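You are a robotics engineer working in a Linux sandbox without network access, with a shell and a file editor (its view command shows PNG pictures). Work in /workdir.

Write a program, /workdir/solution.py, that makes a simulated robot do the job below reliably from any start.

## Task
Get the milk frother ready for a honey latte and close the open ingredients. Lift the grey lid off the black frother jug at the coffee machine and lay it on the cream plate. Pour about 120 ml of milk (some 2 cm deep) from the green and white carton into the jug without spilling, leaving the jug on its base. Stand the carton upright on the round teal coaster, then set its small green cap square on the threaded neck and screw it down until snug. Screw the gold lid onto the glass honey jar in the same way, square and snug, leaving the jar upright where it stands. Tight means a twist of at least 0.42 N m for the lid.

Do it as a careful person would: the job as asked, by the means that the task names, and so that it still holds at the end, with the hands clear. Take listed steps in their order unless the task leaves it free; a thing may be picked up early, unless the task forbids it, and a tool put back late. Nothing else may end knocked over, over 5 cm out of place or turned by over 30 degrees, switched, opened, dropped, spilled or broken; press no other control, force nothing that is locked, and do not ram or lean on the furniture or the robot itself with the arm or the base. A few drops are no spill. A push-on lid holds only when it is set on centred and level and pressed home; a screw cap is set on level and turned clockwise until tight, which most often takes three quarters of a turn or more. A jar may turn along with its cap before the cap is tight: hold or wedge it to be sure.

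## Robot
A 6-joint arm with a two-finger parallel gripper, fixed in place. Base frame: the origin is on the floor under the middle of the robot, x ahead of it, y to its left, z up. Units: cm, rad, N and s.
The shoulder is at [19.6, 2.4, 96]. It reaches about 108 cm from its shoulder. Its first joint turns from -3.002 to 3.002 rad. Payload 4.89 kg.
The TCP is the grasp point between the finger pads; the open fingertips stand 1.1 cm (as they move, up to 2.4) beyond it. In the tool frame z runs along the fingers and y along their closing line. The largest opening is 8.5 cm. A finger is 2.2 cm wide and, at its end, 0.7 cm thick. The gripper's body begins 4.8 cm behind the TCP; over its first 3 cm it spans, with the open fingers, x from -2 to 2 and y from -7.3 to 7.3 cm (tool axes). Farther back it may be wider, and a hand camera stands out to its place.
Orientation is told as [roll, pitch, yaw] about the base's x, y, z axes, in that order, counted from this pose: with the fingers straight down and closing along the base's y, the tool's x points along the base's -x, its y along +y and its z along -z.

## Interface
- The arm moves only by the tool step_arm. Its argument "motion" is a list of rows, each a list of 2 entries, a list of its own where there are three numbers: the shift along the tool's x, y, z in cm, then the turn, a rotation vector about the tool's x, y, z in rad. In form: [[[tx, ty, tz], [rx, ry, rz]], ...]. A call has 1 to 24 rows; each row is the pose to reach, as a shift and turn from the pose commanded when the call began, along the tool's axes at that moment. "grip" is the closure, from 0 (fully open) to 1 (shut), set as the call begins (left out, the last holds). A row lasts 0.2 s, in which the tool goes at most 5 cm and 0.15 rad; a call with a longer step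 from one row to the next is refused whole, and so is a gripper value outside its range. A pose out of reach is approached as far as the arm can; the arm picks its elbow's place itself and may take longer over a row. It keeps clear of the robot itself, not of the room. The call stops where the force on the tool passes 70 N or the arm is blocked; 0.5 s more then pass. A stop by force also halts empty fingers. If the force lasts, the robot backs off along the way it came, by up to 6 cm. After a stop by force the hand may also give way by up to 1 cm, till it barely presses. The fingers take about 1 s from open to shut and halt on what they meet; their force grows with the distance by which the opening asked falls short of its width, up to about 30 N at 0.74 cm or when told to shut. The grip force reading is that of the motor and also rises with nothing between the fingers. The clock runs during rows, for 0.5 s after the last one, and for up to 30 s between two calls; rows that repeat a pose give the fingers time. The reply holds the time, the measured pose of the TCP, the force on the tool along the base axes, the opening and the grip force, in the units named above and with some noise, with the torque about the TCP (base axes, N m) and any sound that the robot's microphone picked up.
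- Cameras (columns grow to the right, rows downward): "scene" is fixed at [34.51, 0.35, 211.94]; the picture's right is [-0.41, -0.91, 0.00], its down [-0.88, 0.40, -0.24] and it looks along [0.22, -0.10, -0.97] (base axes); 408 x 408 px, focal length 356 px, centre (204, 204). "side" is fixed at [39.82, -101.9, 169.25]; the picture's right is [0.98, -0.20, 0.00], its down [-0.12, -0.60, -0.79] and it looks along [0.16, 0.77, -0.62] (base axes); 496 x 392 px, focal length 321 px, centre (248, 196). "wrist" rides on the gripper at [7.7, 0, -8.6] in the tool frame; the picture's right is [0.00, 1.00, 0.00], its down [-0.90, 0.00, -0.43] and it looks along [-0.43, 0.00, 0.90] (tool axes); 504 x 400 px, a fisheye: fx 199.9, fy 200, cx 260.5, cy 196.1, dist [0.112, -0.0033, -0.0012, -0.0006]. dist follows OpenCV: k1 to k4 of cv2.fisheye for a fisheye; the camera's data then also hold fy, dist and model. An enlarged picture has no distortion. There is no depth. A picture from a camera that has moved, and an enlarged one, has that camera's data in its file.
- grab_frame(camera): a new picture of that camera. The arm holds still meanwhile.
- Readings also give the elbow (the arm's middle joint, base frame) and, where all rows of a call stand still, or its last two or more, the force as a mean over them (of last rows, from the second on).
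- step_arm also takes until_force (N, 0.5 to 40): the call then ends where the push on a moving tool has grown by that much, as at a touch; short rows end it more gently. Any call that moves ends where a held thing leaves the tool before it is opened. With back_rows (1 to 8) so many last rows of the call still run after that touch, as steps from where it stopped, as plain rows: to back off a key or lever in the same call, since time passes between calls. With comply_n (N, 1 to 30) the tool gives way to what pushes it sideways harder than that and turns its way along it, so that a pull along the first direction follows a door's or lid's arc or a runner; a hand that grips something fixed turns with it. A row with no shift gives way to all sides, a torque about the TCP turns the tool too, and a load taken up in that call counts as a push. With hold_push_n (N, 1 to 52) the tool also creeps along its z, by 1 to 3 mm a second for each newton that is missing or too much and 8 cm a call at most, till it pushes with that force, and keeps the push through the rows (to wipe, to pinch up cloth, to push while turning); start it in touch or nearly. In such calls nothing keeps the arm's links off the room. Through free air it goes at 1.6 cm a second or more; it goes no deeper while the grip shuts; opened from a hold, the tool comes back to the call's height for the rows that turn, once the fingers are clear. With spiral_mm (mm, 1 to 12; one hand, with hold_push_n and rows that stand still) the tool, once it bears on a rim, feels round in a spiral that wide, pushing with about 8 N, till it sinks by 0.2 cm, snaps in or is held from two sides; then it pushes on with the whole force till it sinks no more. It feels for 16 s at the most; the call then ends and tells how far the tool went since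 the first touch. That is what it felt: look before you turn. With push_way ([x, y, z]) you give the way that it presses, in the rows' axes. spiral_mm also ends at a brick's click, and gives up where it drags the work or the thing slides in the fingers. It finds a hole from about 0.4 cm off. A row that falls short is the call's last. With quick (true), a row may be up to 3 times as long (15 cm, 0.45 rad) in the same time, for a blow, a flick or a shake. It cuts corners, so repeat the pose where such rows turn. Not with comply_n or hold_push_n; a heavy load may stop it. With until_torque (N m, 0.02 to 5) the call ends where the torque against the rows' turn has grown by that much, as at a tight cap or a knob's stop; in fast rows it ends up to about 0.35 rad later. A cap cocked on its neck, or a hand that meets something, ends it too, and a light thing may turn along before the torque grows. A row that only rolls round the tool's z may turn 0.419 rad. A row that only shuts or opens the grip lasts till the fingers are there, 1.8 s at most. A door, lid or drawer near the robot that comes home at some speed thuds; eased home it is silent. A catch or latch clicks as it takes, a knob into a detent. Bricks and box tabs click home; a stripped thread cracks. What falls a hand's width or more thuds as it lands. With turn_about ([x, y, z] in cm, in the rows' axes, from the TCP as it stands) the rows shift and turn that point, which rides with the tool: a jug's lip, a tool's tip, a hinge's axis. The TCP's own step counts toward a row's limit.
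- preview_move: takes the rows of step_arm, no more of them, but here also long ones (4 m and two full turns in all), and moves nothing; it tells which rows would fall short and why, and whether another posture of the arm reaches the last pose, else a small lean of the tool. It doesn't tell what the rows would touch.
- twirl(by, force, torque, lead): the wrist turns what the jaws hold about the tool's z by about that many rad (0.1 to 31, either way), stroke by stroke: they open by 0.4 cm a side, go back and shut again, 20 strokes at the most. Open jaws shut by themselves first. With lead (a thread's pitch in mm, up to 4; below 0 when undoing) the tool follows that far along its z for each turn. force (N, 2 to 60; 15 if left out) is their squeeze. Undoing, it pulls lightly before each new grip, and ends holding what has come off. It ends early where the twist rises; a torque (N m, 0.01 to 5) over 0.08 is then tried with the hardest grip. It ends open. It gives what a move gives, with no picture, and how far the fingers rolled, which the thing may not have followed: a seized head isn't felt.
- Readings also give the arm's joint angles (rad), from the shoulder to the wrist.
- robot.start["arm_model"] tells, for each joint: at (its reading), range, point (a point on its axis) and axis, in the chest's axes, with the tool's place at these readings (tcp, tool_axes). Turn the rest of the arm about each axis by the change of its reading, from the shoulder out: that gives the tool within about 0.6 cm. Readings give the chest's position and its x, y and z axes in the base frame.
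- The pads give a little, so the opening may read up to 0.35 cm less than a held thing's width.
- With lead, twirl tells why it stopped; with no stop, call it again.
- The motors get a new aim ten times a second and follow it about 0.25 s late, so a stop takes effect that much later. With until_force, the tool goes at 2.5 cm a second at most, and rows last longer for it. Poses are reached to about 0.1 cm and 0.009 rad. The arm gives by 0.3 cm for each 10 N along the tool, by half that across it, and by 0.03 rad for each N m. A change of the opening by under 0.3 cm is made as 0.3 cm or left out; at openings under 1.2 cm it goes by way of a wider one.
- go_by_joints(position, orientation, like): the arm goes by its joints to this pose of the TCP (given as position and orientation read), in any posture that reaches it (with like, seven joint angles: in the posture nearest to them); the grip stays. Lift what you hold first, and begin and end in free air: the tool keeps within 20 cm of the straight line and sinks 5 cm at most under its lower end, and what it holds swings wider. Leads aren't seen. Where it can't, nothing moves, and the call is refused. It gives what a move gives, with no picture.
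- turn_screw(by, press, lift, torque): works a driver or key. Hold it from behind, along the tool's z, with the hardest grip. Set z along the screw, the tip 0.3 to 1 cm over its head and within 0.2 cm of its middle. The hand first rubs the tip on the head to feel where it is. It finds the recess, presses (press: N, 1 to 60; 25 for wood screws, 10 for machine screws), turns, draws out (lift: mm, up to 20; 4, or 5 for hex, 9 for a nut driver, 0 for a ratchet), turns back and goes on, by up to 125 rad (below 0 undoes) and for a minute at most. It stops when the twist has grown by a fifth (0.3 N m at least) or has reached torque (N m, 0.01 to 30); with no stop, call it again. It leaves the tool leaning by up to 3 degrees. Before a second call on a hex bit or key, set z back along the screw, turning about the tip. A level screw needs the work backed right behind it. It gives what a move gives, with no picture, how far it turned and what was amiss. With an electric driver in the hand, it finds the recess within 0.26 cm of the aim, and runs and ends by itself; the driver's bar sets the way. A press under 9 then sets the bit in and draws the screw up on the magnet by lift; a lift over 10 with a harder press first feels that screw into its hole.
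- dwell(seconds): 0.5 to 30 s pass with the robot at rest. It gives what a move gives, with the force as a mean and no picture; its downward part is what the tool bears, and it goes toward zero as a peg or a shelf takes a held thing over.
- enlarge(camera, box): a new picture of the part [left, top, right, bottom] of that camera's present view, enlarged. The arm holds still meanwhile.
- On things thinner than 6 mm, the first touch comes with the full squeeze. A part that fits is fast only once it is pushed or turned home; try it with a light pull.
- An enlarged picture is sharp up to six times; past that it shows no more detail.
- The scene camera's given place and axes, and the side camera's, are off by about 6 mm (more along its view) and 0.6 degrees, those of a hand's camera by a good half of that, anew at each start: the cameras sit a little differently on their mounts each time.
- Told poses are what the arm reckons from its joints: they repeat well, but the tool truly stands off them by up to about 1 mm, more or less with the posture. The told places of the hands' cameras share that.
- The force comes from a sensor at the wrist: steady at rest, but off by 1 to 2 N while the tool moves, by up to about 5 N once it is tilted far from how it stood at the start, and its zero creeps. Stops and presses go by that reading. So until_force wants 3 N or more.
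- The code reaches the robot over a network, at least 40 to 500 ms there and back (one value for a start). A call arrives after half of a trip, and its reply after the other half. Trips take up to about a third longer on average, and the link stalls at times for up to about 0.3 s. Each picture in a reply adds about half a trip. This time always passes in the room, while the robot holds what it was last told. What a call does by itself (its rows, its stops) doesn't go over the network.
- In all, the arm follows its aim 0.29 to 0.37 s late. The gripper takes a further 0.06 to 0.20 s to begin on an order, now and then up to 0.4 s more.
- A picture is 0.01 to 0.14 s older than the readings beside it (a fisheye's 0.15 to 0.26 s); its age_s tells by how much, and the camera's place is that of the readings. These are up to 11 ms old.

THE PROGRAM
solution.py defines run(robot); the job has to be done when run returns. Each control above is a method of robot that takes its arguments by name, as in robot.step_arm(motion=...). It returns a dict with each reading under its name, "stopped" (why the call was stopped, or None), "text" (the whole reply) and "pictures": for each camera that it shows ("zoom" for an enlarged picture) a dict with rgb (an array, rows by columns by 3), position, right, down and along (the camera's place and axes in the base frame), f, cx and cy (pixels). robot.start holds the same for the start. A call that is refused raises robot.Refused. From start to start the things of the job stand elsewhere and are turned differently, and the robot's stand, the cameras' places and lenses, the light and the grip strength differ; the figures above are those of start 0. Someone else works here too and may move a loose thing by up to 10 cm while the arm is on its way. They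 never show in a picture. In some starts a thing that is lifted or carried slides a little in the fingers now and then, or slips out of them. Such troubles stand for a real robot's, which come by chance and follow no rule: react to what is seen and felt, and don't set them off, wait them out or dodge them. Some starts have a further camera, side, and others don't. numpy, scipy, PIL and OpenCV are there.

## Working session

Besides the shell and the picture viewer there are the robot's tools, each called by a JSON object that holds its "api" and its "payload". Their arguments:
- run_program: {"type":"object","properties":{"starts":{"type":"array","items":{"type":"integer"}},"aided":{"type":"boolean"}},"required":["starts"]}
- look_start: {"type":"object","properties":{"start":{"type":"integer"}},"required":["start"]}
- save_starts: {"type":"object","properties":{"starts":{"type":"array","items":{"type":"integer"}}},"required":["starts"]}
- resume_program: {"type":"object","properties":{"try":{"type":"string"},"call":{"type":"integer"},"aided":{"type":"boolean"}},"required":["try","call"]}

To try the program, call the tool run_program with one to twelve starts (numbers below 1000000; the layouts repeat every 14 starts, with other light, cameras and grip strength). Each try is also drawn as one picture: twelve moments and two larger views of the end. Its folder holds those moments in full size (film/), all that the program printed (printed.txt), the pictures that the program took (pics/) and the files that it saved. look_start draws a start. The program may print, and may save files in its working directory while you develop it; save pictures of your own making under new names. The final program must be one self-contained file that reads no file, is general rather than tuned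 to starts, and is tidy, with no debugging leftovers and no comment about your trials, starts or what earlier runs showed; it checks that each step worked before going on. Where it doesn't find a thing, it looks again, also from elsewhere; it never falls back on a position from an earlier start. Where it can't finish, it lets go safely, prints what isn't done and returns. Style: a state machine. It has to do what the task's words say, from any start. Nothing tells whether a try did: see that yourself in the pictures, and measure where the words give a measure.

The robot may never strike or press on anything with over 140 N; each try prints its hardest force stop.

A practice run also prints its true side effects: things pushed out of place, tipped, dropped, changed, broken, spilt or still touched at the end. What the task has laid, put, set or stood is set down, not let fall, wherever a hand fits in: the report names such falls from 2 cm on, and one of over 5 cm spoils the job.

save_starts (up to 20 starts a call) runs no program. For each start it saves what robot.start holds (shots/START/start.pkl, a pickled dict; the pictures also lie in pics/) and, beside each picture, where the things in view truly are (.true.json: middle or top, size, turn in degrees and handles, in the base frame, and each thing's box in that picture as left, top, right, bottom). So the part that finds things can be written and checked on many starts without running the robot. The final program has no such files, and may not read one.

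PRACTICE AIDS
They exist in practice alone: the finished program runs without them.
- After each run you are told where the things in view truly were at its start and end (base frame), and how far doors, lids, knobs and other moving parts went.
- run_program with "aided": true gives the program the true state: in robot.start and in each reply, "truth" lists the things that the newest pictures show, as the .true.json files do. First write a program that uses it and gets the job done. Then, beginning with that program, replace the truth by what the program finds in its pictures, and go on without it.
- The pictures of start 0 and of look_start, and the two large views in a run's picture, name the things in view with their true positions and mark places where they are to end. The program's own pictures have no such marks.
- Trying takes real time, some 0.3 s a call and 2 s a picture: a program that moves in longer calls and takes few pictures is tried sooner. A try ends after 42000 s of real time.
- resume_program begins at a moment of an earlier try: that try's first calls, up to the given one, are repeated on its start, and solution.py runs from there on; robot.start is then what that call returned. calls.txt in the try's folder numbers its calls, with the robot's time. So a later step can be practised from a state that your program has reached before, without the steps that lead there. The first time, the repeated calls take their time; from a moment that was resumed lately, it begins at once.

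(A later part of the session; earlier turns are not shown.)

```bash
cd /workdir && cat dev/job.py
```

```text
# ---------------------------------------------------------------- the job

ATTEMPTS = 5                         # how often a state may be entered
KNOB_PITCH, KNOB_WIDTH = math.radians(60), 2.55
PLATE_FLOOR = COUNTER + 0.5
CARTON_PITCH, CARTON_WIDTH, CARTON_GRASP = math.radians(27), 6.65, 12.0
CARTON_SQUEEZE = 20.5                # holds the full carton without denting it
PALM, PALM_PUSH = 4.7, 52.0          # how far the palm lies behind the TCP, and how hard it presses
FREE_TURN = 4.2                      # a top may be turned this far before it nears its seat
TIGHT = 0.48                         # N m on the gold lid: what the task asks, and the sensor's error on top
STEPS = ("lay the jug's lid on the plate", "pour 120 ml of milk into the jug", "stand the carton on the coaster",
         "screw the cap onto the carton", "screw the gold lid tight onto the jar")
LID_LAID, MILK_POURED, CARTON_STOOD, CAP_SCREWED, JAR_CLOSED = STEPS


class Top(NamedTuple):
    """A screw top and what it goes on."""
    name: str
    vessel: str
    width: float
    grasp: float                     # height of the TCP over the top's place
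    mouth: float                     # height of that place over the vessel's, with the top on the rim
    entry: float                     # how far it slips over the rim before the thread takes
    push: float                      # keeps the vessel from turning along
    snug: float                      # N m
    nudge: float                     # a small turn that shows whether it is snug
    last: float                      # the turn that it gets once it is
    edges: list                      # what shows of it in the fingers; the first does so against any background


CAP = Top("cap", "carton", 2.7, 1.6, 1.0, 0.45, 22.0, 0.12, 0.1, 0.14,
          [Edge(1.35, -0.95, greenness, 0, 1.1), Edge(1.29, 0, vivid_green, 1.9, either=True)])
GOLD_LID = Top("gold lid", "jar", 6.05, 0.7, 2.9, 0.83, 18.0, 0.14, 0.06, 0.0,
               [Edge(2.98, 0, yellowness, 1.9), Edge(2.98, 0, yellowness, 0, 1.3)])


class Job(Worker):
    """The state machine: each state is a method that does one step, checks it and returns the next state."""

    def __init__(self, robot):
        super().__init__(robot)
        self.done = set()
        self.failed = None           # the state that last ran into trouble
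        self.strength = None         # the fingers' full force
        self.in_carton = None        # ml
        self.in_jug = 0.0
        self.lid_twist = 0.0         # N m

    def run(self):
        state, visits = self.find_things, collections.Counter()
        while state:
            visits[state] += 1
            if visits[state] > ATTEMPTS and state != self.recover:
                state = self.give_up
            try:
                state = state()
            except (Trouble, self.arm.robot.Refused) as trouble:
                print(f"{state.__name__}: {trouble}")
                self.failed, state = state, self.give_up if state == self.recover else self.recover
        missing = [step for step in STEPS if step not in self.done]
        print("Not done: " + "; ".join(missing) + "." if missing else "Done.",
              f"The jug holds {self.in_jug:.0f} ml, and the gold lid took {self.lid_twist:.2f} N m.")

    # ------------------------------------------------------------ states: getting ready

    def find_things(self):
        self.survey([name for name, kind in KINDS.items() if kind.score and name not in self.places])
        self.places["jug"] = at(self.places["jug lid"], COUNTER + KINDS["jug"].depth)
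        return self.calibrate_camera

    def calibrate_camera(self):
        """The carton's neck, seen at several turns of the hand, tells where the camera truly sits."""
        neck = self.locate("carton", 9.0)
        spots = [neck - back * heading(outward(neck)) + height * UP for back in range(0, 9, 2) for height in (6.5, 5)]
        turns = (-2.1, 0.0, 2.1) if self.arm.joints[5] > 0 else (2.1, 0.0, -2.1)
        stances = self.obstacles("carton").choose(
            [Stance(spot, wrist_azimuth(spot) + angle) for angle in turns] for spot in spots)
        shots = []
        for stance in stances:
            self.travel(stance)
            shots.append((self.eyes.zoom(neck, 3.0).picture, self.arm.axes))
        self.places["carton"] = self.eyes.calibrate(shots, neck, KINDS["carton"].edges)
        return self.take_jug_lid

    # ------------------------------------------------------------ states: the jug's lid

    def take_jug_lid(self):
        self.arm.grip(KNOB_WIDTH + 3.0)
        lid = self.locate("jug lid", 9.0, -4.0, 0.8)
        if self.strength is None:
            self.places["jug"] = at(lid, self.places["jug"][2])
        grasps = (stance_at(lid + 3.1 * UP - 0.7 * heading(azimuth), azimuth, KNOB_PITCH)
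                  for azimuth in self.facings(0.5))
        above, grasp = self.obstacles("jug lid", "jug", "plate").choose(
            [grasp.shifted(5 * UP), grasp] for grasp in grasps)
        self.travel(above)
        self.descend(grasp)
        self.arm.grip(0.0)
        self.take_hold("jug lid", KNOB_WIDTH)
        self.strength = self.arm.squeeze
        self.arm.shift(5 * UP)
        self.check_hold()
        return self.lay_jug_lid

    def lay_jug_lid(self):
        level = PLATE_FLOOR + KINDS["jug lid"].depth
        plate = self.locate("plate", 22.0, 0.0, outward(self.places["plate"]))
        azimuth = self.carry_over(at(plate, level), None, "plate")
        self.set_down(at(self.confirm("plate"), level), azimuth)
        return self.check_jug_lid

    def check_jug_lid(self):
        if not self.spot("jug lid"):
            self.locate("jug lid", 12.0, -4.0)
        if gap(self.places["jug lid"], self.places["plate"]) > 2.5:
            return self.take_jug_lid
        self.done.add(LID_LAID)
        return self.take_carton

    # ------------------------------------------------------------ states: the milk

    def take_carton(self):
        self.arm.grip(OPEN)
        expected = self.places["carton"]
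        neck = self.locate("carton", 9.0)
        stayed = self.failed == self.take_carton and gap(expected, neck) < 0.5
        foot = neck - CARTON_HEIGHT * UP
        yaw = square_yaw(self.eyes.zoom(neck, 7.0), foot + CARTON_BODY * UP, CARTON_HALF)
        faces = sorted(yaw + np.arange(4) * math.pi / 2, key=lambda face: abs(wrap(face - outward(neck) - 0.6)))
        grasps = [stance_at(foot + CARTON_GRASP * UP - 0.6 * heading(face), face, CARTON_PITCH) for face in faces]
        before, grasp, _ = self.obstacles("carton", "coaster").choose(
            ([grasp.shifted(-back * grasp.pose[1][:, 2]), grasp, grasp.shifted(7 * UP)]
             for back in (9.0, 7.0) for grasp in grasps), ample=2.0)
        self.travel(before)
        empty_hand = self.arm.weigh()
        if face_contrast(self.eyes.view(), foot, grasp.azimuth, CARTON_HALF) < 1.8 and not stayed:
            raise Trouble("the carton is no longer where it was")
        self.arm.go(grasp, stride=2.0)
        self.squeeze_carton()
        self.take_hold("carton", CARTON_WIDTH)
        self.done.discard(CARTON_STOOD)
        self.arm.shift(6 * UP)
        self.check_hold()
        self.in_carton = (self.arm.weigh() - empty_hand - CARTON_TARE) / MILK_WEIGHT
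        self.check_hold()
        return self.pour

    def pour(self):
        if not self.track_carton() or self.in_jug >= LEAST:
            return self.stand_carton
        wanted, stream = DOSE - self.in_jug, Stream(self.in_carton)
        ready, steep = tilt_for(self.in_carton + 90), tilt_for(self.in_carton - wanted - SPARE)
        if self.obstacles("jug").room(self.tip(0, steep, 0.2)) < 0.3:
            raise Trouble("there is no room to pour")
        self.travel(stance_at(self.pouring_pose(0)[0], 0.0, self.pitch))
        if not self.track_carton():
            return self.stand_carton
        pause = 0
        try:
            self.arm.follow(self.tip(0, ready, 0.09))
            self.track_carton()
            pause = self.meter(stream, ready, wanted)
        finally:
            stream.run_until(self.arm.clock + 0.2 * pause + TAIL)
            self.in_jug += stream.volume
            tilt = roll_of(self.arm.aim[1])
            dry = min(tilt, ready)
            self.arm.follow([self.arm.aim] * pause + self.tip(tilt, dry, 0.13) + self.tip(dry, 0, 0.09))
        return self.stand_carton

    def stand_carton(self):
        self.track_carton()
        facing = outward(self.places["coaster"])
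        neck = self.locate("coaster", CARTON_GRASP + 6 + self.hold.drop, -10.0, facing) + CARTON_HEIGHT * UP
        azimuth = self.carry_over(neck, facing, "coaster")
        self.track_carton()
        self.set_down(neck, azimuth)
        return self.check_carton

    def check_carton(self):
        """The coaster has to show round the carton's foot, and the neck straight above."""
        foot = self.places["carton"] - CARTON_HEIGHT * UP
        coaster = fit_outline(self.eyes.view(), foot, [KINDS["coaster"].edges[0]._replace(far=1.3)], 2.0)
        if coaster.support < SURE or gap(self.locate("carton", 9.0), coaster.centre) > 1.8:
            return self.take_carton
        self.done.add(CARTON_STOOD)
        return self.check_milk

    def check_milk(self):
        """Read the level with the jug to the camera's left and to its right, so that the camera's errors cancel."""
        if self.in_jug:
            levels = []
            for facing, side in ((-0.75, -11.0), (2.4, 11.0)):
                rim = self.locate("jug", 7.0, 7.7, facing, side)
                levels.append(milk_in_jug(self.eyes.zoom(rim - 4 * UP, 6.0), rim))
            self.in_jug = np.mean(levels) if np.ptp(levels) < 50 else np.median(levels + [self.in_jug])
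        if self.in_jug < LEAST:
            return self.take_carton
        if self.in_jug <= MOST:
            self.done.add(MILK_POURED)
        return self.take_cap

    # ------------------------------------------------------------ states: the screw tops

    def take_cap(self):
        self.take_top(CAP)
        return self.screw_cap

    def screw_cap(self):
        if not self.screw_top(CAP):
            return self.give_up
        del self.places["cap"]
        self.done.add(CAP_SCREWED)
        return self.take_gold_lid

    def take_gold_lid(self):
        self.take_top(GOLD_LID)
        return self.screw_gold_lid

    def screw_gold_lid(self):
        return self.tighten_gold_lid if self.screw_top(GOLD_LID) else self.give_up

    def tighten_gold_lid(self):
        """The palm turns the lid, pressing so hard that the jar stays put on the worktop."""
        self.arm.grip(OPEN)
        lid = self.locate("gold lid", 7.0)
        presses = (stance_at(lid - PALM * UP, azimuth) for azimuth in self.facings())
        above, press, _ = self.obstacles("jar", "gold lid").choose(
            [press.shifted(8 * UP), press, press._replace(azimuth=press.azimuth - 1.0)] for press in presses)
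        self.travel(above)
        self.descend(press.shifted(1.5 * UP))
        if not self.arm.feel(-2.5 * UP, 6.0, 0.2) or self.arm.position[2] > press.position[2] + 0.6:
            raise Trouble("the palm doesn't lie on the gold lid")
        self.lid_twist = self.tighten(PALM_PUSH, TIGHT, 0.1)
        if self.lid_twist < TIGHT:
            raise Trouble("the gold lid isn't tight yet")
        self.arm.relax()
        self.arm.shift(3 * UP)
        self.back_off()
        self.done.add(JAR_CLOSED)
        return self.withdraw

    # ------------------------------------------------------------ states: trouble, and the end

    def recover(self):
        """Get clear, then go back to the step that failed, or first fetch what has fallen from the fingers."""
        self.arm.relax()
        if self.hold and not self.holding():
            name, origin = self.held, self.hold.origin
            self.release()
            near = gap(self.places[name], origin) < 4.0
            self.places[name][2] = origin[2] if near else COUNTER + KINDS[name].depth
        self.get_clear()
        fetch = {self.lay_jug_lid: self.check_jug_lid, self.pour: self.take_carton, self.stand_carton: self.take_carton,
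                 self.screw_cap: self.take_cap, self.screw_gold_lid: self.take_gold_lid}
        return self.failed if self.hold else fetch.get(self.failed, self.failed)

    def give_up(self):
        with contextlib.suppress(Trouble, self.arm.robot.Refused):
            if self.hold:
                self.put_back()
        return self.withdraw

    def withdraw(self):
        with contextlib.suppress(Trouble, self.arm.robot.Refused):
            self.get_clear()
            self.travel(stance_at(np.array([45.0, -15.0, 132.0]), 0.0, self.pitch))

    # ------------------------------------------------------------ handling the carton

    def squeeze_carton(self):
        """The fingers' force follows from the opening asked: ask for less until it is firm or the card gives."""
        opening, force = CARTON_WIDTH + 0.15, 0.0
        for aim in (0.75, 1.0, 1.0, 1.0):
            if force:
                self.arm.grip(OPEN)
            opening -= (0.74 / self.strength + 0.009) * (aim * CARTON_SQUEEZE - force)
            self.arm.grip(opening)
            force = self.arm.squeeze
            gives = self.arm.opening < CARTON_WIDTH - 0.08 and force > 0.7 * CARTON_SQUEEZE
            if force < 4 or gives or force > min(0.88 * CARTON_SQUEEZE, 0.82 * self.strength):
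                return

    def track_carton(self):
        """See from the carton's print how it has slid in the fingers; tells whether it still sits well."""
        self.check_hold()
        hold, view = self.hold._replace(drop=0.0, lean=0.0), self.eyes.repeat(self.hold.view)
        cell, side, below, above = 0.06, 6, 90, 30
        across, height = np.meshgrid(np.arange(-46 - side, 47 + side), np.arange(5 - below, 183 + above))
        face = np.dstack([np.full(across.shape, -CARTON_HALF), cell * across, cell * height - CARTON_HEIGHT])
        face = hold.origin + face @ turn(hold.grasp.azimuth * UP).T
        pattern = markings(hold.view, face)[below:-above, side:-side]
        matches = []
        for lean in np.arange(-20, 21) / 100:
            seen = markings(view, hold._replace(lean=lean).slid(face))
            _, likeness, _, (_, row) = cv2.minMaxLoc(cv2.matchTemplate(seen, pattern, cv2.TM_CCOEFF_NORMED))
            matches.append((likeness - 2.0 * abs(lean - self.hold.lean), cell * (below - row), lean))
        likeness, drop, lean = max(matches)
        if likeness < 0.45:
            return False
        self.hold = hold._replace(drop=drop, lean=lean)
        return drop < 2.4 and abs(lean) < 0.15

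    def pouring_pose(self, tilt):
        """Tool pose with the carton tipped toward the jug's middle, its lip low but its shoulder off the rim."""
        upright = hand(0, self.pitch)
        lip = self.hold.in_hand(self.hold.origin) + upright.T @ [0, SPOUT_BORE, 0]
        axes = turn([-tilt, 0, 0]) @ upright
        steep, early = max(tilt, 0.9), max(0.0, 1 - tilt / 1.2)
        height = 0.9 + (CARTON_HALF - SPOUT_BORE + 3.7 * max(math.cos(steep), 0)) / math.sin(steep)
        return self.places["jug"] + [0, -0.8 - 13 * early, height + 6.5 * early] - axes @ lip, axes

    def tip(self, start, end, swing):
        count = math.ceil(abs(end - start) / swing)
        return [self.pouring_pose(tilt) for tilt in np.linspace(start, end, count + 1)[1:]]

    def meter(self, stream, tilt, wanted):
        """Tip the carton for a steady stream and follow its weight; gives the rows left till it is to go back."""
        while True:
            if stream.excess < SPARE and stream.volume < wanted - 12:
                steep = tilt_for(stream.filling - min(stream.volume + BRISK, wanted + SPARE))
                self.arm.follow(self.tip(tilt, steep, 0.1))
                stream.tip(roll_of(self.arm.axes), self.arm.clock - HEAD)
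                tilt = steep
            left = stream.time_of(wanted) - TAIL - self.arm.clock
            if left < 1.3:
                return max(0, round(left / 0.2))
            weight = self.arm.weight()
            stream.weigh(weight, self.arm.clock - 0.7)

    # ------------------------------------------------------------ handling the screw tops

    def take_top(self, top):
        """Where there is room, the top is gripped twice, crosswise: that centres it on the hand's axis."""
        self.arm.grip(top.width + 2.4)
        place = self.locate(top.name, 20.0)
        grasps = [stance_at(place + top.grasp * UP, azimuth) for azimuth in self.facings()]
        under = [top.vessel] if place[2] > COUNTER + 5 else []
        above, grasp, crosswise = self.obstacles(top.name, *under).choose(
            [grasp.shifted(5 * UP), grasp, grasp._replace(azimuth=grasp.azimuth + swing)]
            for swings in ((math.pi / 2, -math.pi / 2), (0.0,)) for grasp in grasps for swing in swings)
        self.travel(above)
        self.descend(grasp._replace(position=self.confirm(top.name) + top.grasp * UP))
        self.arm.grip(0.0)
        self.take_hold(top.name, top.width)
        if crosswise.azimuth != grasp.azimuth:
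            self.regrip(top, crosswise.azimuth)
        self.arm.shift(5 * UP)
        self.check_hold()

    def track_top(self, top):
        """See how far the top has slid along the fingers; tells whether it has kept to the hand's axis."""
        self.check_hold()
        hold, view = self.hold, self.eyes.repeat(self.hold.view)

        def slide(edges, sideways):
            way = heading(hold.grasp.azimuth)
            return (fit_shift(view, hold.origin, edges, way, 4 * sideways, 1.4)
                    - fit_shift(hold.view, hold.origin, edges, way, sideways, 0.4))

        rise = slide(top.edges[:1], 0.0)[1]
        if abs(rise) > 0.2 and abs(slide(top.edges, 0.3)[0]) > 0.25:
            return False
        self.hold = hold._replace(drop=-rise)
        return True

    def screw_top(self, top):
        """Set the top on, turn it snug and let go. Tells False if it has jammed and won't come off again."""
        rim = self.find_mouth(top)
        middle = wrist_azimuth(rim)
        strokes = [(middle + 2.85, 5.75)] + [(middle + first, 2.6) for first in np.arange(2.85, -0.3, -0.5)]
        above, start, end = self.obstacles(top.vessel).choose(
            [start.shifted(height * UP), start, start._replace(azimuth=start.azimuth - sweep)]
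            for azimuth, sweep in strokes for start in [self.hold.stance_for(rim, azimuth)] for height in (2.5, 1.5))
        self.travel(above)
        self.set_on(top, rim, start.azimuth)
        if abs(self.hold.drop) > 0.25:
            self.regrip(top, start.azimuth)
        push = min(top.push, 0.63 * self.strength)
        snug = self.turn_down(top, push, start.azimuth, end.azimuth)
        if snug:
            self.arm.twist(8, top.last / 8, push)
        elif self.turn_back(push, start.azimuth):
            raise Trouble(f"the {top.name} didn't go on square")
        self.arm.relax()
        self.release(1.5)
        self.back_off()
        return snug

    def find_mouth(self, top):
        """The top's place on the vessel's rim, from two opposite sides so that the camera's errors cancel."""
        height, lead = top.mouth + top.grasp + 3.5, top.width + 0.5
        first = self.locate(top.vessel, height, lead, outward(self.places[top.vessel]) - 1.75)
        self.hover(first, height, lead, self.arm.stance.azimuth + math.pi)
        second = self.confirm(top.vessel)
        if gap(first, second) > 0.6:
            raise Trouble(f"the {top.vessel} is no longer where it was")
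        self.places[top.vessel] = (first + second) / 2
        return self.places[top.vessel] + top.mouth * UP

    def set_on(self, top, rim, azimuth):
        """Lower the top over the neck. Where it lands on the rim, the torque tells which way to shift it."""
        if not self.track_top(top):
            self.put_back()
            raise Trouble(f"the {top.name} had slid sideways in the fingers")
        aim = rim
        for _ in range(4):
            self.arm.go(self.hold.stance_for(aim + 0.8 * UP, azimuth), stride=1.0)
            if not self.arm.feel(-2.7 * UP, 4.0, 0.15):
                raise Trouble(f"the {top.name} met nothing")
            before = np.r_[self.arm.reply["wrist_force"], self.arm.reply["torque"]]
            self.arm.rest(4, hold_push_n=10)
            force, torque = np.split(np.r_[self.arm.reply["wrist_force"], self.arm.reply["torque"]] - before, 2)
            if self.track_top(top) and rim[2] - self.held_place()[2] > 0.5 * top.entry:
                return
            side = np.cross(UP, 100 * torque + (top.grasp + KINDS[top.name].depth) * np.cross(UP, force))
            aim = at(self.held_place() + 0.14 * side / (np.linalg.norm(side) + 1e-6), rim[2])
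        raise Trouble(f"the {top.name} doesn't go over the neck")

    def regrip(self, top, azimuth):
        """Let go of the top where it rests, and take it anew."""
        self.arm.relax()
        self.release(1.5)
        self.arm.go(Stance(self.places[top.name] + top.grasp * UP, azimuth), stride=1.0)
        self.arm.grip(0.0)
        self.take_hold(top.name, top.width)

    def turn_down(self, top, push, start, end):
        """Turn the top, in strokes from one azimuth to another; tells whether it ran down its thread and got snug."""
        self.arm.rest(4, hold_push_n=push)
        height, turned = self.arm.position[2], 0.0
        for _ in range(14):
            if self.arm.stance.azimuth - end < 0.9:
                self.regrip(top, start)
            before, twist = self.arm.stance.azimuth, self.arm.reply["torque"][2]
            count = min(7, round(min(before - end - 0.7, FREE_TURN - turned) / 0.1))
            stiff = count < 1 or self.arm.twist(count, 0.1, push, until_torque=max(0.08, top.snug + 0.02 - twist))
            self.check_hold()
            snug = stiff and self.tighten(push, top.snug, top.nudge) >= top.snug
            turned += before - self.arm.stance.azimuth
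            if snug:
                return turned > 3.0 and height - self.arm.position[2] > 0.1
        return False

    def tighten(self, push, firm, step):
        """Turn on in up to five small steps under a push, till the twist is firm; gives its mean over the last two."""
        self.arm.rest(math.ceil(3 + push / 6), hold_push_n=push)
        twists = []
        while len(twists) < 2 or len(twists) < 5 and np.mean(twists[-2:]) < firm:
            self.arm.twist(4, step / 4, push)
            twists.append(self.arm.reply["torque"][2])
        return np.mean(twists[-2:])

    def turn_back(self, push, start):
        """Undo a top that went on badly and lift it a little; tells whether it came free."""
        for _ in range(9):
            count = min(7, int((start - self.arm.stance.azimuth) / 0.1))
            if count > 0:
                self.arm.twist(count, -0.1, push)
        self.arm.relax()
        if not self.arm.feel(2.0 * UP, 3.0):
            return True
        self.arm.feel(-2.5 * UP, 4.0)
        return False


def run(robot):
    Job(robot).run()
```

```bash
cd /workdir && cat dev/core.py dev/skills.py
```

```text
"""Gets a milk frother ready, then closes the milk carton and the honey jar.

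A state machine (Job) goes through the steps. Everything is found with the wrist camera, and looked
at again just before it is touched. Lengths are in cm, angles in rad, forces in N.
"""
import collections
import contextlib
import copy
import heapq
import math
from typing import Callable, NamedTuple

import cv2
import numpy as np
from scipy import ndimage
from scipy.spatial.transform import Rotation

COUNTER = 91.5                       # height of the worktop
WORKTOP = (28.0, 104.0, -78.0, 32.0)  # the part of it that is searched: x from, to, y from, to
TRAVEL = 124.0                       # TCP height that clears everything loose on the worktop
OPEN = 8.52                          # largest opening of the fingers
UP = np.array([0.0, 0.0, 1.0])
DOWNWARD = math.pi / 2               # pitch of a hand that points straight down


class Trouble(Exception):
    """A step did not work out; the state machine decides what to do about it."""


# ---------------------------------------------------------------- geometry

def turn(vector):
    return Rotation.from_rotvec(vector).as_matrix()


def heading(azimuth):
    return np.array([math.cos(azimuth), math.sin(azimuth), 0.0])


def hand(azimuth, pitch=DOWNWARD):
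    """Tool axes of a hand that faces `azimuth` and points `pitch` below the horizontal."""
    return turn([0, 0, azimuth]) @ turn([0, pitch - DOWNWARD, 0]) @ np.diag([-1.0, 1.0, -1.0])


def roll_of(axes):
    """How far a hand that faces ahead is rolled to the left."""
    return math.atan2(-axes[2, 1], axes[1, 1])


def at(xy, z):
    return np.array([xy[0], xy[1], z], float)


def gap(a, b):
    """Distance of two places on the floor plan."""
    return math.hypot(a[0] - b[0], a[1] - b[1])


def wrap(angle, period=2 * math.pi):
    return (angle + period / 2) % period - period / 2


def tip_reach(opening):
    """How far the fingertips stand beyond the TCP: they swing on 5.7 cm links."""
    return math.sqrt(5.7 ** 2 - (opening / 2 - 0.55) ** 2) - 3.24


class Stance(NamedTuple):
    """A pose of the tool in which the fingers close along a level line."""
    position: np.ndarray
    azimuth: float
    pitch: float = DOWNWARD

    @property
    def pose(self):
        return self.position, hand(self.azimuth, self.pitch)

    def shifted(self, shift):
        return self._replace(position=self.position + shift)

    def toward(self, other, part):
        return Stance(*(mine + part * (theirs - mine) for mine, theirs in zip(self, other)))

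    def span(self, other):
        """Distance and turn to another stance."""
        return (np.linalg.norm(other.position - self.position),
                math.hypot(other.azimuth - self.azimuth, other.pitch - self.pitch))

    def line(self, other, stride=4.0, swing=0.125):
        """Poses on the way to another stance, easing in and out."""
        length, angle = self.span(other)
        count = math.ceil(max(length / stride, angle / swing)) + 2
        speed = np.minimum(np.minimum(np.arange(1, count + 1), np.arange(count, 0, -1)), 2.0)
        return [self.toward(other, part).pose for part in np.cumsum(speed) / speed.sum()]


# ---------------------------------------------------------------- the arm's shape

SHOULDER = np.array([6.0, 0.0, 96.0])
MAST = [-8.5, -16.5, 2.5, 250.0]     # the robot's own mast: x, y, radius, top
JOINT_LOW = np.array([-1.8, -1.6, 0.2, -1.1, 0.3, -2.98])
JOINT_HIGH = np.array([2.9, 1.9, 2.78, 4.7, 2.47, 2.98])
HAND_BALLS = np.array([             # x, y, z, radius in the tool frame, without the fingers
    [0, 0, -6.9, 2.2], [0, 0, -12, 4.0], [0, 0, -16, 4.0], [0, 0, -20, 4.0], [0, 0, -24.2, 5.2],
    [8.0, 0, -9.9, 2.1], [5.0, 0, -11.2, 1.2], [-4.3, 0, -10.2, 2.7]])


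def solve_arm(position, axes):
    """Joint angles and link balls (x, y, z, radius) for a tool pose, or None if out of reach."""
    wrist = position - 24.2 * axes[:, 2] - SHOULDER
    spread = math.hypot(wrist[0], wrist[1])
    if spread < 17:
        return None
    q1 = math.atan2(wrist[1], wrist[0]) - math.asin(13.4 / spread)
    out, across = heading(q1), heading(q1 + math.pi / 2)
    link = np.cross(axes[:, 2], across)
    link /= np.linalg.norm(link) + 1e-9
    hub = wrist - 10.0 * link - 12.7 * across
    ahead, above = hub @ out, hub[2]
    bend = (ahead ** 2 + above ** 2 - 42.5 ** 2 - 39.2 ** 2) / (2 * 42.5 * 39.2)
    if abs(bend) > 1:
        return None
    q3 = math.acos(bend)
    q2 = math.atan2(ahead, above) - math.atan2(39.2 * math.sin(q3), 42.5 + 39.2 * bend)
    q4 = q2 + q3 - math.atan2(-link[2], link @ out)
    q5 = math.acos(np.clip(axes[:, 2] @ across, -1, 1))
    q6 = math.atan2(-axes[:, 0] @ np.cross(axes[:, 2], link), -axes[:, 0] @ link)
    elbow = 42.5 * (math.sin(q2) * out + math.cos(q2) * UP) + 0.7 * across
    corner = wrist - 10.0 * link
    balls = [np.r_[SHOULDER + hub + (elbow - hub) * k, 5.0] for k in (0, 0.2, 0.4, 0.6, 0.8, 1)]
    balls += [np.r_[SHOULDER + p, 5.2] for p in (corner, (corner + hub) / 2, (corner + wrist) / 2)]
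    balls += [np.r_[SHOULDER + 13.1 * across + elbow * k, 6.2] for k in (0.6, 0.8, 1)]
    return np.array([q1, q2, q3, q4, q5, q6]), np.array(balls)


def outward(place):
    """The azimuth from the robot to a place."""
    return math.atan2(place[1], place[0] - SHOULDER[0])


def wrist_azimuth(place):
    """The azimuth of a hand that points down over a place, with the last joint at zero."""
    return outward(place) - math.asin(13.4 / max(gap(place, SHOULDER), 17.0))


def stance_at(position, azimuth, pitch=DOWNWARD):
    """A stance whose azimuth is counted so that the last joint stays within half a turn of zero."""
    solved = solve_arm(position, hand(azimuth, pitch))
    rough = solved[0][0] - solved[0][5] if solved else 0.0
    return Stance(position, rough + wrap(azimuth - rough), pitch)


class Obstacles:
    """Upright cylinders (x, y, radius, top) and boxes (low corner, high corner) that the arm must miss."""

    def __init__(self, posts, boxes, opening, load):
        self.posts = np.array(posts, float).reshape(-1, 4)
        self.boxes = np.array(boxes, float).reshape(-1, 2, 3)
        half = opening / 2
        fingers = [[0, side * y, z, r] for side in (-1, 1)
                   for y, z, r in ((half + 0.4, 0.4, 1.3), (half + 1.3, -2.8, 2.0), (5.3, -7.0, 2.2))]
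        self.hand = np.vstack([HAND_BALLS, fingers, np.reshape(load, (-1, 4))])
        self.load = slice(len(HAND_BALLS) + len(fingers), None)

    def distance(self, balls):
        centre, radius = balls[:, None, :3], balls[:, 3:]
        outside = np.maximum(self.boxes[:, 0] - centre, centre - self.boxes[:, 1])
        beside = np.linalg.norm(centre[..., :2] - self.posts[:, :2], axis=2) - self.posts[:, 2]
        over = centre[..., 2] - self.posts[:, 3]
        to_boxes = np.linalg.norm(np.maximum(outside, 0), axis=2)
        to_posts = np.hypot(np.maximum(beside, 0), np.maximum(over, 0))
        return float((np.hstack([to_boxes, to_posts]) - radius).min(initial=99.0))

    def room(self, poses, least=-99.0):
        """Free room round the arm along the poses; -99 if one is out of reach or has less than `least`."""
        room = 99.0
        for position, axes in poses:
            solved = solve_arm(position, axes)
            if solved is None or np.any(solved[0] < JOINT_LOW) or np.any(solved[0] > JOINT_HIGH):
                return -99.0
            links = solved[1]
            balls = np.c_[position + self.hand[:, :3] @ axes.T, self.hand[:, 3]]
            load = balls[self.load, None]
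            to_arm = np.linalg.norm(load[..., :3] - links[:, :3], axis=2) - load[..., 3] - links[:, 3]
            room = min(room, (links[:, 2] - links[:, 3]).min() - COUNTER, to_arm.min(initial=99.0),
                       self.distance(np.vstack([links, balls])))
            if room < least:
                return -99.0
        return room

    def widened(self, poses):
        """The same obstacles, with each post up to 10 cm wider where that takes no room from these poses."""
        wide = copy.deepcopy(self)
        room = min(self.room(poses), 2.8)
        for post in wide.posts:
            for extra in (4.0, 3.0, 3.0):
                post[2] += extra
                if wide.room(poses) < room - 0.01:
                    post[2] -= extra
        return wide

    def choose(self, options, ample=3.0, least=0.3):
        """The first of the options (each a list of stances) with ample room, else the roomiest."""
        best = None
        for stances in options:
            poses = [stances[0].pose] + [pose for a, b in zip(stances, stances[1:]) for pose in a.line(b, 4.0, 0.3)]
            room = self.room(poses, least)
            if room >= ample:
                return stances
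            if room > least:
                best, least = stances, room
        if best is None:
            raise Trouble("there is no room for the hand")
        return best

    def route(self, start, goal, pitch=0.0, margin=2.8):
        """The stances of a short, free way: straight, or over stops that are higher up, nearer to the robot
        and at least as steep as `pitch`. None if there is no such way."""
        needed = min(margin, max(self.room([start.pose]), 0.0), self.room([goal.pose])) - 0.3
        if needed < -0.5:
            return None
        stops = [goal]
        for base in (start, goal, start.toward(goal, 0.5)):
            inward = -heading(outward(base.position))
            for back in (0, 8, 18):
                for height in {max(base.position[2], z) for z in (0, 108, 114, 120, TRAVEL + 2, 132)}:
                    position = at(base.position + back * inward, height)
                    stops += [Stance(position, end.azimuth, max(end.pitch, pitch)) for end in (start, goal)]
        stops = [stop for stop in stops if self.room([stop.pose]) >= needed]

        def cost(a, b):
            length, angle = a.span(b)
            return length + 8 * angle + 8

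        def extend(way, here, spent):
            for index, stop in enumerate(stops):
                total = spent + cost(here, stop)
                heapq.heappush(queue, (total + (cost(stop, goal) if index else 0), total, way + (index,)))

        queue, reached = [], set()
        extend((), start, 0.0)
        while queue:
            _, spent, way = heapq.heappop(queue)
            here, before = stops[way[-1]], stops[way[-2]] if len(way) > 1 else start
            if way[-1] in reached or self.room(before.line(here, 3.0), needed) < needed:
                continue
            if way[-1] == 0:
                return [stops[index] for index in way]
            reached.add(way[-1])
            extend(way, here, spent)
        return None


def coffee_corner(jug):
    """Boxes round the drawer stand, coffee machine, wall and shelf, which stand about the jug."""
    x, y = jug[:2]
    return [[[x - 11.5, y - 6.5, COUNTER], [x + 28, y + 24, 99.5]],
            [[x - 6.0, y + 8.5, COUNTER], [x + 27, y + 24, 131.5]],
            [[x - 40, y + 22.5, 0], [x + 40, y + 60, 250]],
            [[x - 33, y + 6.3, 155], [x + 30, y + 24, 180]],
            [[x + 32, y - 150, 0], [x + 60, y + 24, 250]]]


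# ---------------------------------------------------------------- moving

GIVE = 0.045                         # how far the tool stays behind its aim for each newton that it pushes
YIELD = 0.02                         # how far it is led aside for each newton of side force, when screwing


class Arm:
    """Moves given as poses in the base frame; keeps the latest readings."""

    def __init__(self, robot):
        self.robot = robot
        self.note(robot.start)
        self.aim = self.position, self.axes      # the commanded pose, from which rows count

    def note(self, reply):
        self.reply = reply
        self.position = np.array(reply["position"], float)
        self.axes = Rotation.from_euler("xyz", reply["orientation"]).as_matrix() @ hand(0)
        self.joints = np.delete(np.array(reply["joint angles"], float), 2)
        self.opening, self.squeeze, self.clock = reply["width"], reply["grip_force"], reply["clock"]

    @property
    def stance(self):
        """The present stance, its azimuth counted through whole turns as the last joint has made them."""
        rough = self.joints[0] - self.joints[5]
        azimuth = rough + wrap(math.atan2(-self.axes[0, 1], self.axes[1, 1]) - rough)
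        return Stance(self.position, azimuth, math.atan2(-self.axes[2, 2], self.axes[:, 2] @ heading(azimuth)))

    def move(self, poses, **options):
        """One call of step_arm, a pose a row; tells why it stopped early, if it did."""
        position, axes = self.aim
        rows = [[(axes.T @ (goal - position)).tolist(), Rotation.from_matrix(axes.T @ turned).as_rotvec().tolist()]
                for goal, turned in poses]
        self.note(self.robot.step_arm(motion=rows, **options))
        stopped = self.reply["stopped"]
        position, axes = poses[-1]
        shift, lean = self.position - position, Rotation.from_matrix(self.axes @ axes.T).as_rotvec()
        on_course = not stopped and np.linalg.norm(shift) < 0.25 and np.linalg.norm(lean) < 0.025
        trust = 0.25 if on_course else 1.0
        self.aim = position + trust * shift, turn(trust * lean) @ axes
        if "hold_push_n" in options and not stopped:
            self.aim = self.position + GIVE * options["hold_push_n"] * self.axes[:, 2], self.aim[1]
        return stopped

    def follow(self, poses):
        """Go through the poses, one a row; a stop on the way is trouble."""
        while poses:
            count = len(poses) if len(poses) <= 22 else min(22, len(poses) - 4)
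            stopped = self.move(poses[:count])
            if stopped:
                raise Trouble("the arm was " + stopped)
            poses = poses[count:]

    def go(self, *stances, stride=4.0):
        """Go in straight lines through the stances."""
        poses = [pose for a, b in zip((self.stance,) + stances, stances) for pose in a.line(b, stride)]
        self.follow(poses + poses[-1:])
        length, angle = self.stance.span(stances[-1])
        if length > 1.0 or angle > 0.06:
            raise Trouble("the arm fell short of its aim")

    def shift(self, shift, stride=1.5):
        """A short, straight move that may end early."""
        poses = self.stance.line(self.stance.shifted(shift), stride)
        self.move(poses + poses[-1:])

    def feel(self, shift, force, stride=0.25):
        """Creep along a shift until something pushes back; tells whether it did."""
        count = min(24, max(2, math.ceil(np.linalg.norm(shift) / stride)))
        position, axes = self.aim
        return bool(self.move([(position + shift * (k + 1) / count, axes) for k in range(count)], until_force=force))

    def twist(self, count, step, push, **options):
        """Roll clockwise by `step` a row under a push, yielding to a side force that would tip what is turned on."""
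        position, axes = self.aim[0] + YIELD * at(self.reply["wrist_force"], 0.0), self.aim[1]
        poses = [(position, axes @ turn([0, 0, step * (k + 1)])) for k in range(count)]
        return self.move(poses, hold_push_n=push, **options)

    def rest(self, count=2, **options):
        self.move([self.aim] * count, **options)

    def relax(self):
        """End a push, staying in place."""
        self.move([(self.position, self.axes)] * 2)

    def grip(self, opening):
        self.rest(grip=min(1.0, max(0.0, 1 - opening / OPEN)))

    def weight(self):
        """Downward force on the tool at rest."""
        self.rest()
        return -self.reply["mean force"][2]

    def weigh(self):
        """The same as a mean after moves up and down, since the sensor's error changes with each move."""
        weights = []
        for shift in (1.0, -1.0, 1.0, -1.0):
            self.shift(shift * UP)
            weights.append(self.weight())
        return np.mean(weights)


# ---------------------------------------------------------------- finding, holding and setting down

LOOKOUTS = ([((50, -42, 134), 0.0), ((56, -22, 134), 0.0), ((56, 0, 134), 0.0), ((66, 4, 130), 1.4)],
            [((60, 0, 128), -1.2), ((66, -20, 126), 0.6), ((44, -16, 130), -1.4), ((52, -46, 126), -0.9)])
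LOOSE = ("carton", "jar", "plate", "coaster", "gold lid", "cap")
SWING_PITCH = 0.7                    # from this pitch on, the wrist can swing the hand all the way round
AZIMUTHS = np.arange(0, 2 * math.pi, math.pi / 16)


class Hold(NamedTuple):
    """A thing in the fingers: how it was taken, and how it has slid since."""
    name: str
    opening: float
    grasp: Stance
    origin: np.ndarray               # the thing's place when it was taken
    view: View                       # how it looked then
    drop: float = 0.0
    lean: float = 0.0                # about the fingers' closing line

    @property
    def pitch(self):
        """The pitch of the hand at which the thing is upright."""
        return self.grasp.pitch - self.lean

    def slid(self, points):
        """Where points of the thing have gone, with the hand as it stood at the grasp."""
        position, axes = self.grasp.pose
        return position + (points - self.drop * UP - position) @ turn(self.lean * axes[:, 1]).T

    def in_hand(self, points):
        position, axes = self.grasp.pose
        return (self.slid(points) - position) @ axes

    def stance_for(self, place, azimuth):
        """The stance that brings the thing to a place."""
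        return stance_at(place - hand(azimuth, self.pitch) @ self.in_hand(self.origin), azimuth, self.pitch)


class Worker:
    """The arm and its camera, with what is known of the things on the worktop."""

    def __init__(self, robot):
        self.arm = Arm(robot)
        self.eyes = Eyes(self.arm)
        self.places = {}
        self.doubts = collections.Counter()      # how often a thing has not been where it was measured
        self.hold = None

    @property
    def held(self):
        return self.hold and self.hold.name

    @property
    def pitch(self):
        return self.hold.pitch if self.hold else DOWNWARD

    # ------------------------------------------------------------ getting about

    def obstacles(self, *ignored):
        posts = [[place[0], place[1], KINDS[name].radius, place[2] + KINDS[name].rise]
                 for name, place in self.places.items() if name not in ignored and name != self.held]
        boxes = coffee_corner(self.places["jug"]) if "jug" in self.places else []
        load = ()
        if self.hold:
            centres, size = KINDS[self.held].balls(self.hold.origin)
            load = [np.r_[centre, size] for centre in self.hold.in_hand(centres)]
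        return Obstacles(posts + [MAST], boxes, self.arm.opening, load)

    def travel(self, goal):
        """Go by a free way, with a wide berth round the things where there is room for it."""
        start, obstacles = self.arm.stance, self.obstacles()
        way = obstacles.widened([start.pose, goal.pose]).route(start, goal) or obstacles.route(start, goal) \
            or obstacles.route(start, goal, SWING_PITCH) or obstacles.route(start, goal, SWING_PITCH, 1.0)
        if not way:
            raise Trouble("there is no free way for the arm")
        self.arm.go(*way)

    def facings(self, azimuth=None):
        """All azimuths, the nearest to this one (or to the present one) first."""
        azimuth = self.arm.stance.azimuth if azimuth is None else azimuth
        return sorted(azimuth + wrap(AZIMUTHS), key=lambda other: abs(other - azimuth))

    def hover(self, target, height, lead=0.0, facing=None, left=0.0):
        """Go to a place with a good view: about `height` over the target, `lead` beyond it and `left` of it.

        The carton in the hand hides what is straight ahead, so it is held off to one side.
        """
        facings = self.facings(facing)
        sides, lowest = ((16, -16), height) if self.held == "carton" else ((left,), 5)
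        trials = sorted((abs(short) + abs(lower) + 4 * abs(azimuth - facings[0]), azimuth, short, lower, side)
                        for azimuth in facings for short in (-4, 0, 4, 8, 12, 16, 20) for lower in (-8, -4, 0, 4, 8)
                        for side in sides if height - lower >= lowest)
        options = ([stance_at(target + turn(azimuth * UP) @ [lead - short, side, height - lower], azimuth, self.pitch)]
                   for _, azimuth, short, lower, side in trials)
        self.travel(self.obstacles().choose(options)[0])

    def descend(self, stance):
        """The last stretch to a grasp, on which nothing may be touched."""
        if self.arm.feel(stance.position - self.arm.aim[0], 6.0, 0.45):
            raise Trouble("something is in the way of the fingers")

    def back_off(self):
        """Lift what is held; with an empty hand, draw the fingers back."""
        way = UP if self.hold else -self.arm.axes[:, 2]
        for length in (8.0, 5.0, 3.0):
            if solve_arm(self.arm.position + (length + 1) * way, self.arm.axes):
                self.arm.shift(length * way)
                return

    def get_clear(self):
        if self.obstacles().room([self.arm.stance.pose]) < 2.0:
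            self.back_off()

    # ------------------------------------------------------------ finding things

    def search(self, name, views):
        """The best place for a thing in these views, at the height where it was and on the worktop, or None."""
        kind = KINDS[name]
        levels = {self.places[name][2], COUNTER + kind.depth} if name in self.places else {kind.floor + kind.depth}
        best, least = None, 1.1
        for level in levels:
            for point, score in candidates(name, views[3:] if name == "jug lid" else views, WORKTOP, level):
                fit = max((fit_outline(view, point, kind.edges, 1.5) for view in views), key=lambda fit: fit.support)
                if score + fit.support > least:
                    best, least = fit.centre, score + fit.support
        return best

    def survey(self, names):
        """Look over the whole worktop for these things, from further places if one doesn't show."""
        views = []
        for lookouts in LOOKOUTS:
            for position, azimuth in lookouts:
                lookout = stance_at(np.array(position, float), azimuth, self.pitch)
                if self.obstacles().room([lookout.pose]) > 1.0:
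                    self.travel(lookout)
                views.append(self.eyes.view())
            found = {name: self.search(name, views) for name in names}
            self.places.update({name: place for name, place in found.items() if place is not None})
            names = [name for name in names if found[name] is None]
            if not names:
                return
        raise Trouble("not found: " + ", ".join(names))

    def review(self, view):
        """Follow the loose things that this view shows to have been moved."""
        for name in self.places.keys() & set(LOOSE) - {self.held}:
            place, kind = self.places[name], KINDS[name]
            if fit_outline(view, place, kind.edges, 1.0).support < SURE:
                for point, score in candidates(name, [view], around(place, 13 + kind.radius), place[2]):
                    fit = fit_outline(view, point, kind.edges, 1.5)
                    if score > 0.7 and fit.support > 0.8 and gap(fit.centre, place) < 13:
                        self.places[name] = fit.centre
                        break

    def spot(self, name):
        """Measure a thing from here, searching round where it was; tells whether it was seen."""
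        kind = KINDS[name]
        view = self.eyes.view()
        self.review(view)
        guesses = [self.places[name]]
        if kind.score:
            guesses += [point for point, _ in candidates(name, [view], around(guesses[0], 15), guesses[0][2])]
        for guess in guesses:
            fit = self.eyes.measure(guess, kind.edges, 1.5)
            if fit.support > SURE:
                self.places[name] = fit.centre
                return True
        return False

    def locate(self, name, height, lead=0.0, facing=None, left=0.0):
        """Measure a thing from close by; where it doesn't show, look from other sides and then everywhere."""
        if self.doubts[name] > 1 and KINDS[name].score:
            del self.doubts[name]
            self.survey([name])
        misses = 0
        for _ in range(7):
            place = self.places[name]
            self.hover(place, height + 6 * (misses % 3), lead, facing, left)
            if self.spot(name):
                if gap(place, self.places[name]) < 2.5:
                    return self.places[name]
                continue
            misses += 1
            facing = self.arm.stance.azimuth + 2.0
            if misses == 3 and KINDS[name].score:
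                self.survey([name])
        raise Trouble(f"the {name} can't be seen")

    def confirm(self, name):
        """A last look before touching a thing: it has to be where it was."""
        fit = self.eyes.measure(self.places[name], KINDS[name].edges)
        if fit.support < SURE:
            self.doubts[name] += 1
            raise Trouble(f"the {name} is no longer where it was")
        self.places[name] = fit.centre
        return fit.centre

    # ------------------------------------------------------------ holding things

    def take_hold(self, name, width):
        """The fingers have been shut on a thing, which they have drawn to their middle: check that and note it."""
        if abs(self.arm.opening - width) > 0.4 or self.arm.squeeze < 10:
            self.arm.grip(width + 2.5)
            self.doubts[name] += 1
            raise Trouble(f"the fingers missed the {name}")
        across = self.arm.axes[:, 1]
        origin = self.places[name] - across * (across @ (self.places[name] - self.arm.position))
        view = self.eyes.view() if name == "carton" else self.eyes.zoom(origin, KINDS[name].radius + 1.0)
        self.hold = Hold(name, self.arm.opening, self.arm.stance, origin, view)

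    def held_place(self):
        return self.arm.position + self.arm.axes @ self.hold.in_hand(self.hold.origin)

    def holding(self):
        return abs(self.arm.opening - self.hold.opening) < 0.6 and self.arm.squeeze > 4

    def check_hold(self):
        if not self.holding():
            raise Trouble(f"the {self.held} has left the fingers")

    def release(self, margin=3.0):
        self.places[self.held] = self.held_place()
        opening, self.hold = self.hold.opening + margin, None
        self.arm.grip(opening)

    def carry_over(self, place, facing, *under):
        """Bring the held thing over a place; gives the azimuth with which it is to be set down there."""
        rests = [self.hold.stance_for(place, azimuth) for azimuth in self.facings(facing)]
        above = self.obstacles(*under).choose([rest.shifted(rise * UP), rest, rest.shifted(-rise * rest.pose[1][:, 2])]
                                              for rise in (7.5, 4.0) for rest in rests)[0]
        self.travel(above)
        self.check_hold()
        return above.azimuth

    def set_down(self, place, azimuth):
        """Lower the held thing until it stands at a place, let go and draw back."""
        name = self.held
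        self.arm.go(self.hold.stance_for(place + 3.5 * UP, azimuth), stride=2.0)
        for _ in range(3):
            touched = self.arm.feel((place[2] - 2.0 - self.held_place()[2]) * UP, 4.5)
            self.check_hold()
            if self.held_place()[2] < place[2] + 0.8:
                break
        if not touched or self.held_place()[2] > place[2] + 2.0:
            raise Trouble(f"the {name} found no footing where it should")
        self.release()
        self.places[name][2] = place[2]
        self.back_off()

    def put_back(self):
        """Set the held thing down where it was taken."""
        origin = self.hold.origin
        under = [name for name, place in self.places.items() if gap(place, origin) < 2.0]
        self.set_down(origin, self.carry_over(origin, self.hold.grasp.azimuth, *under))
```

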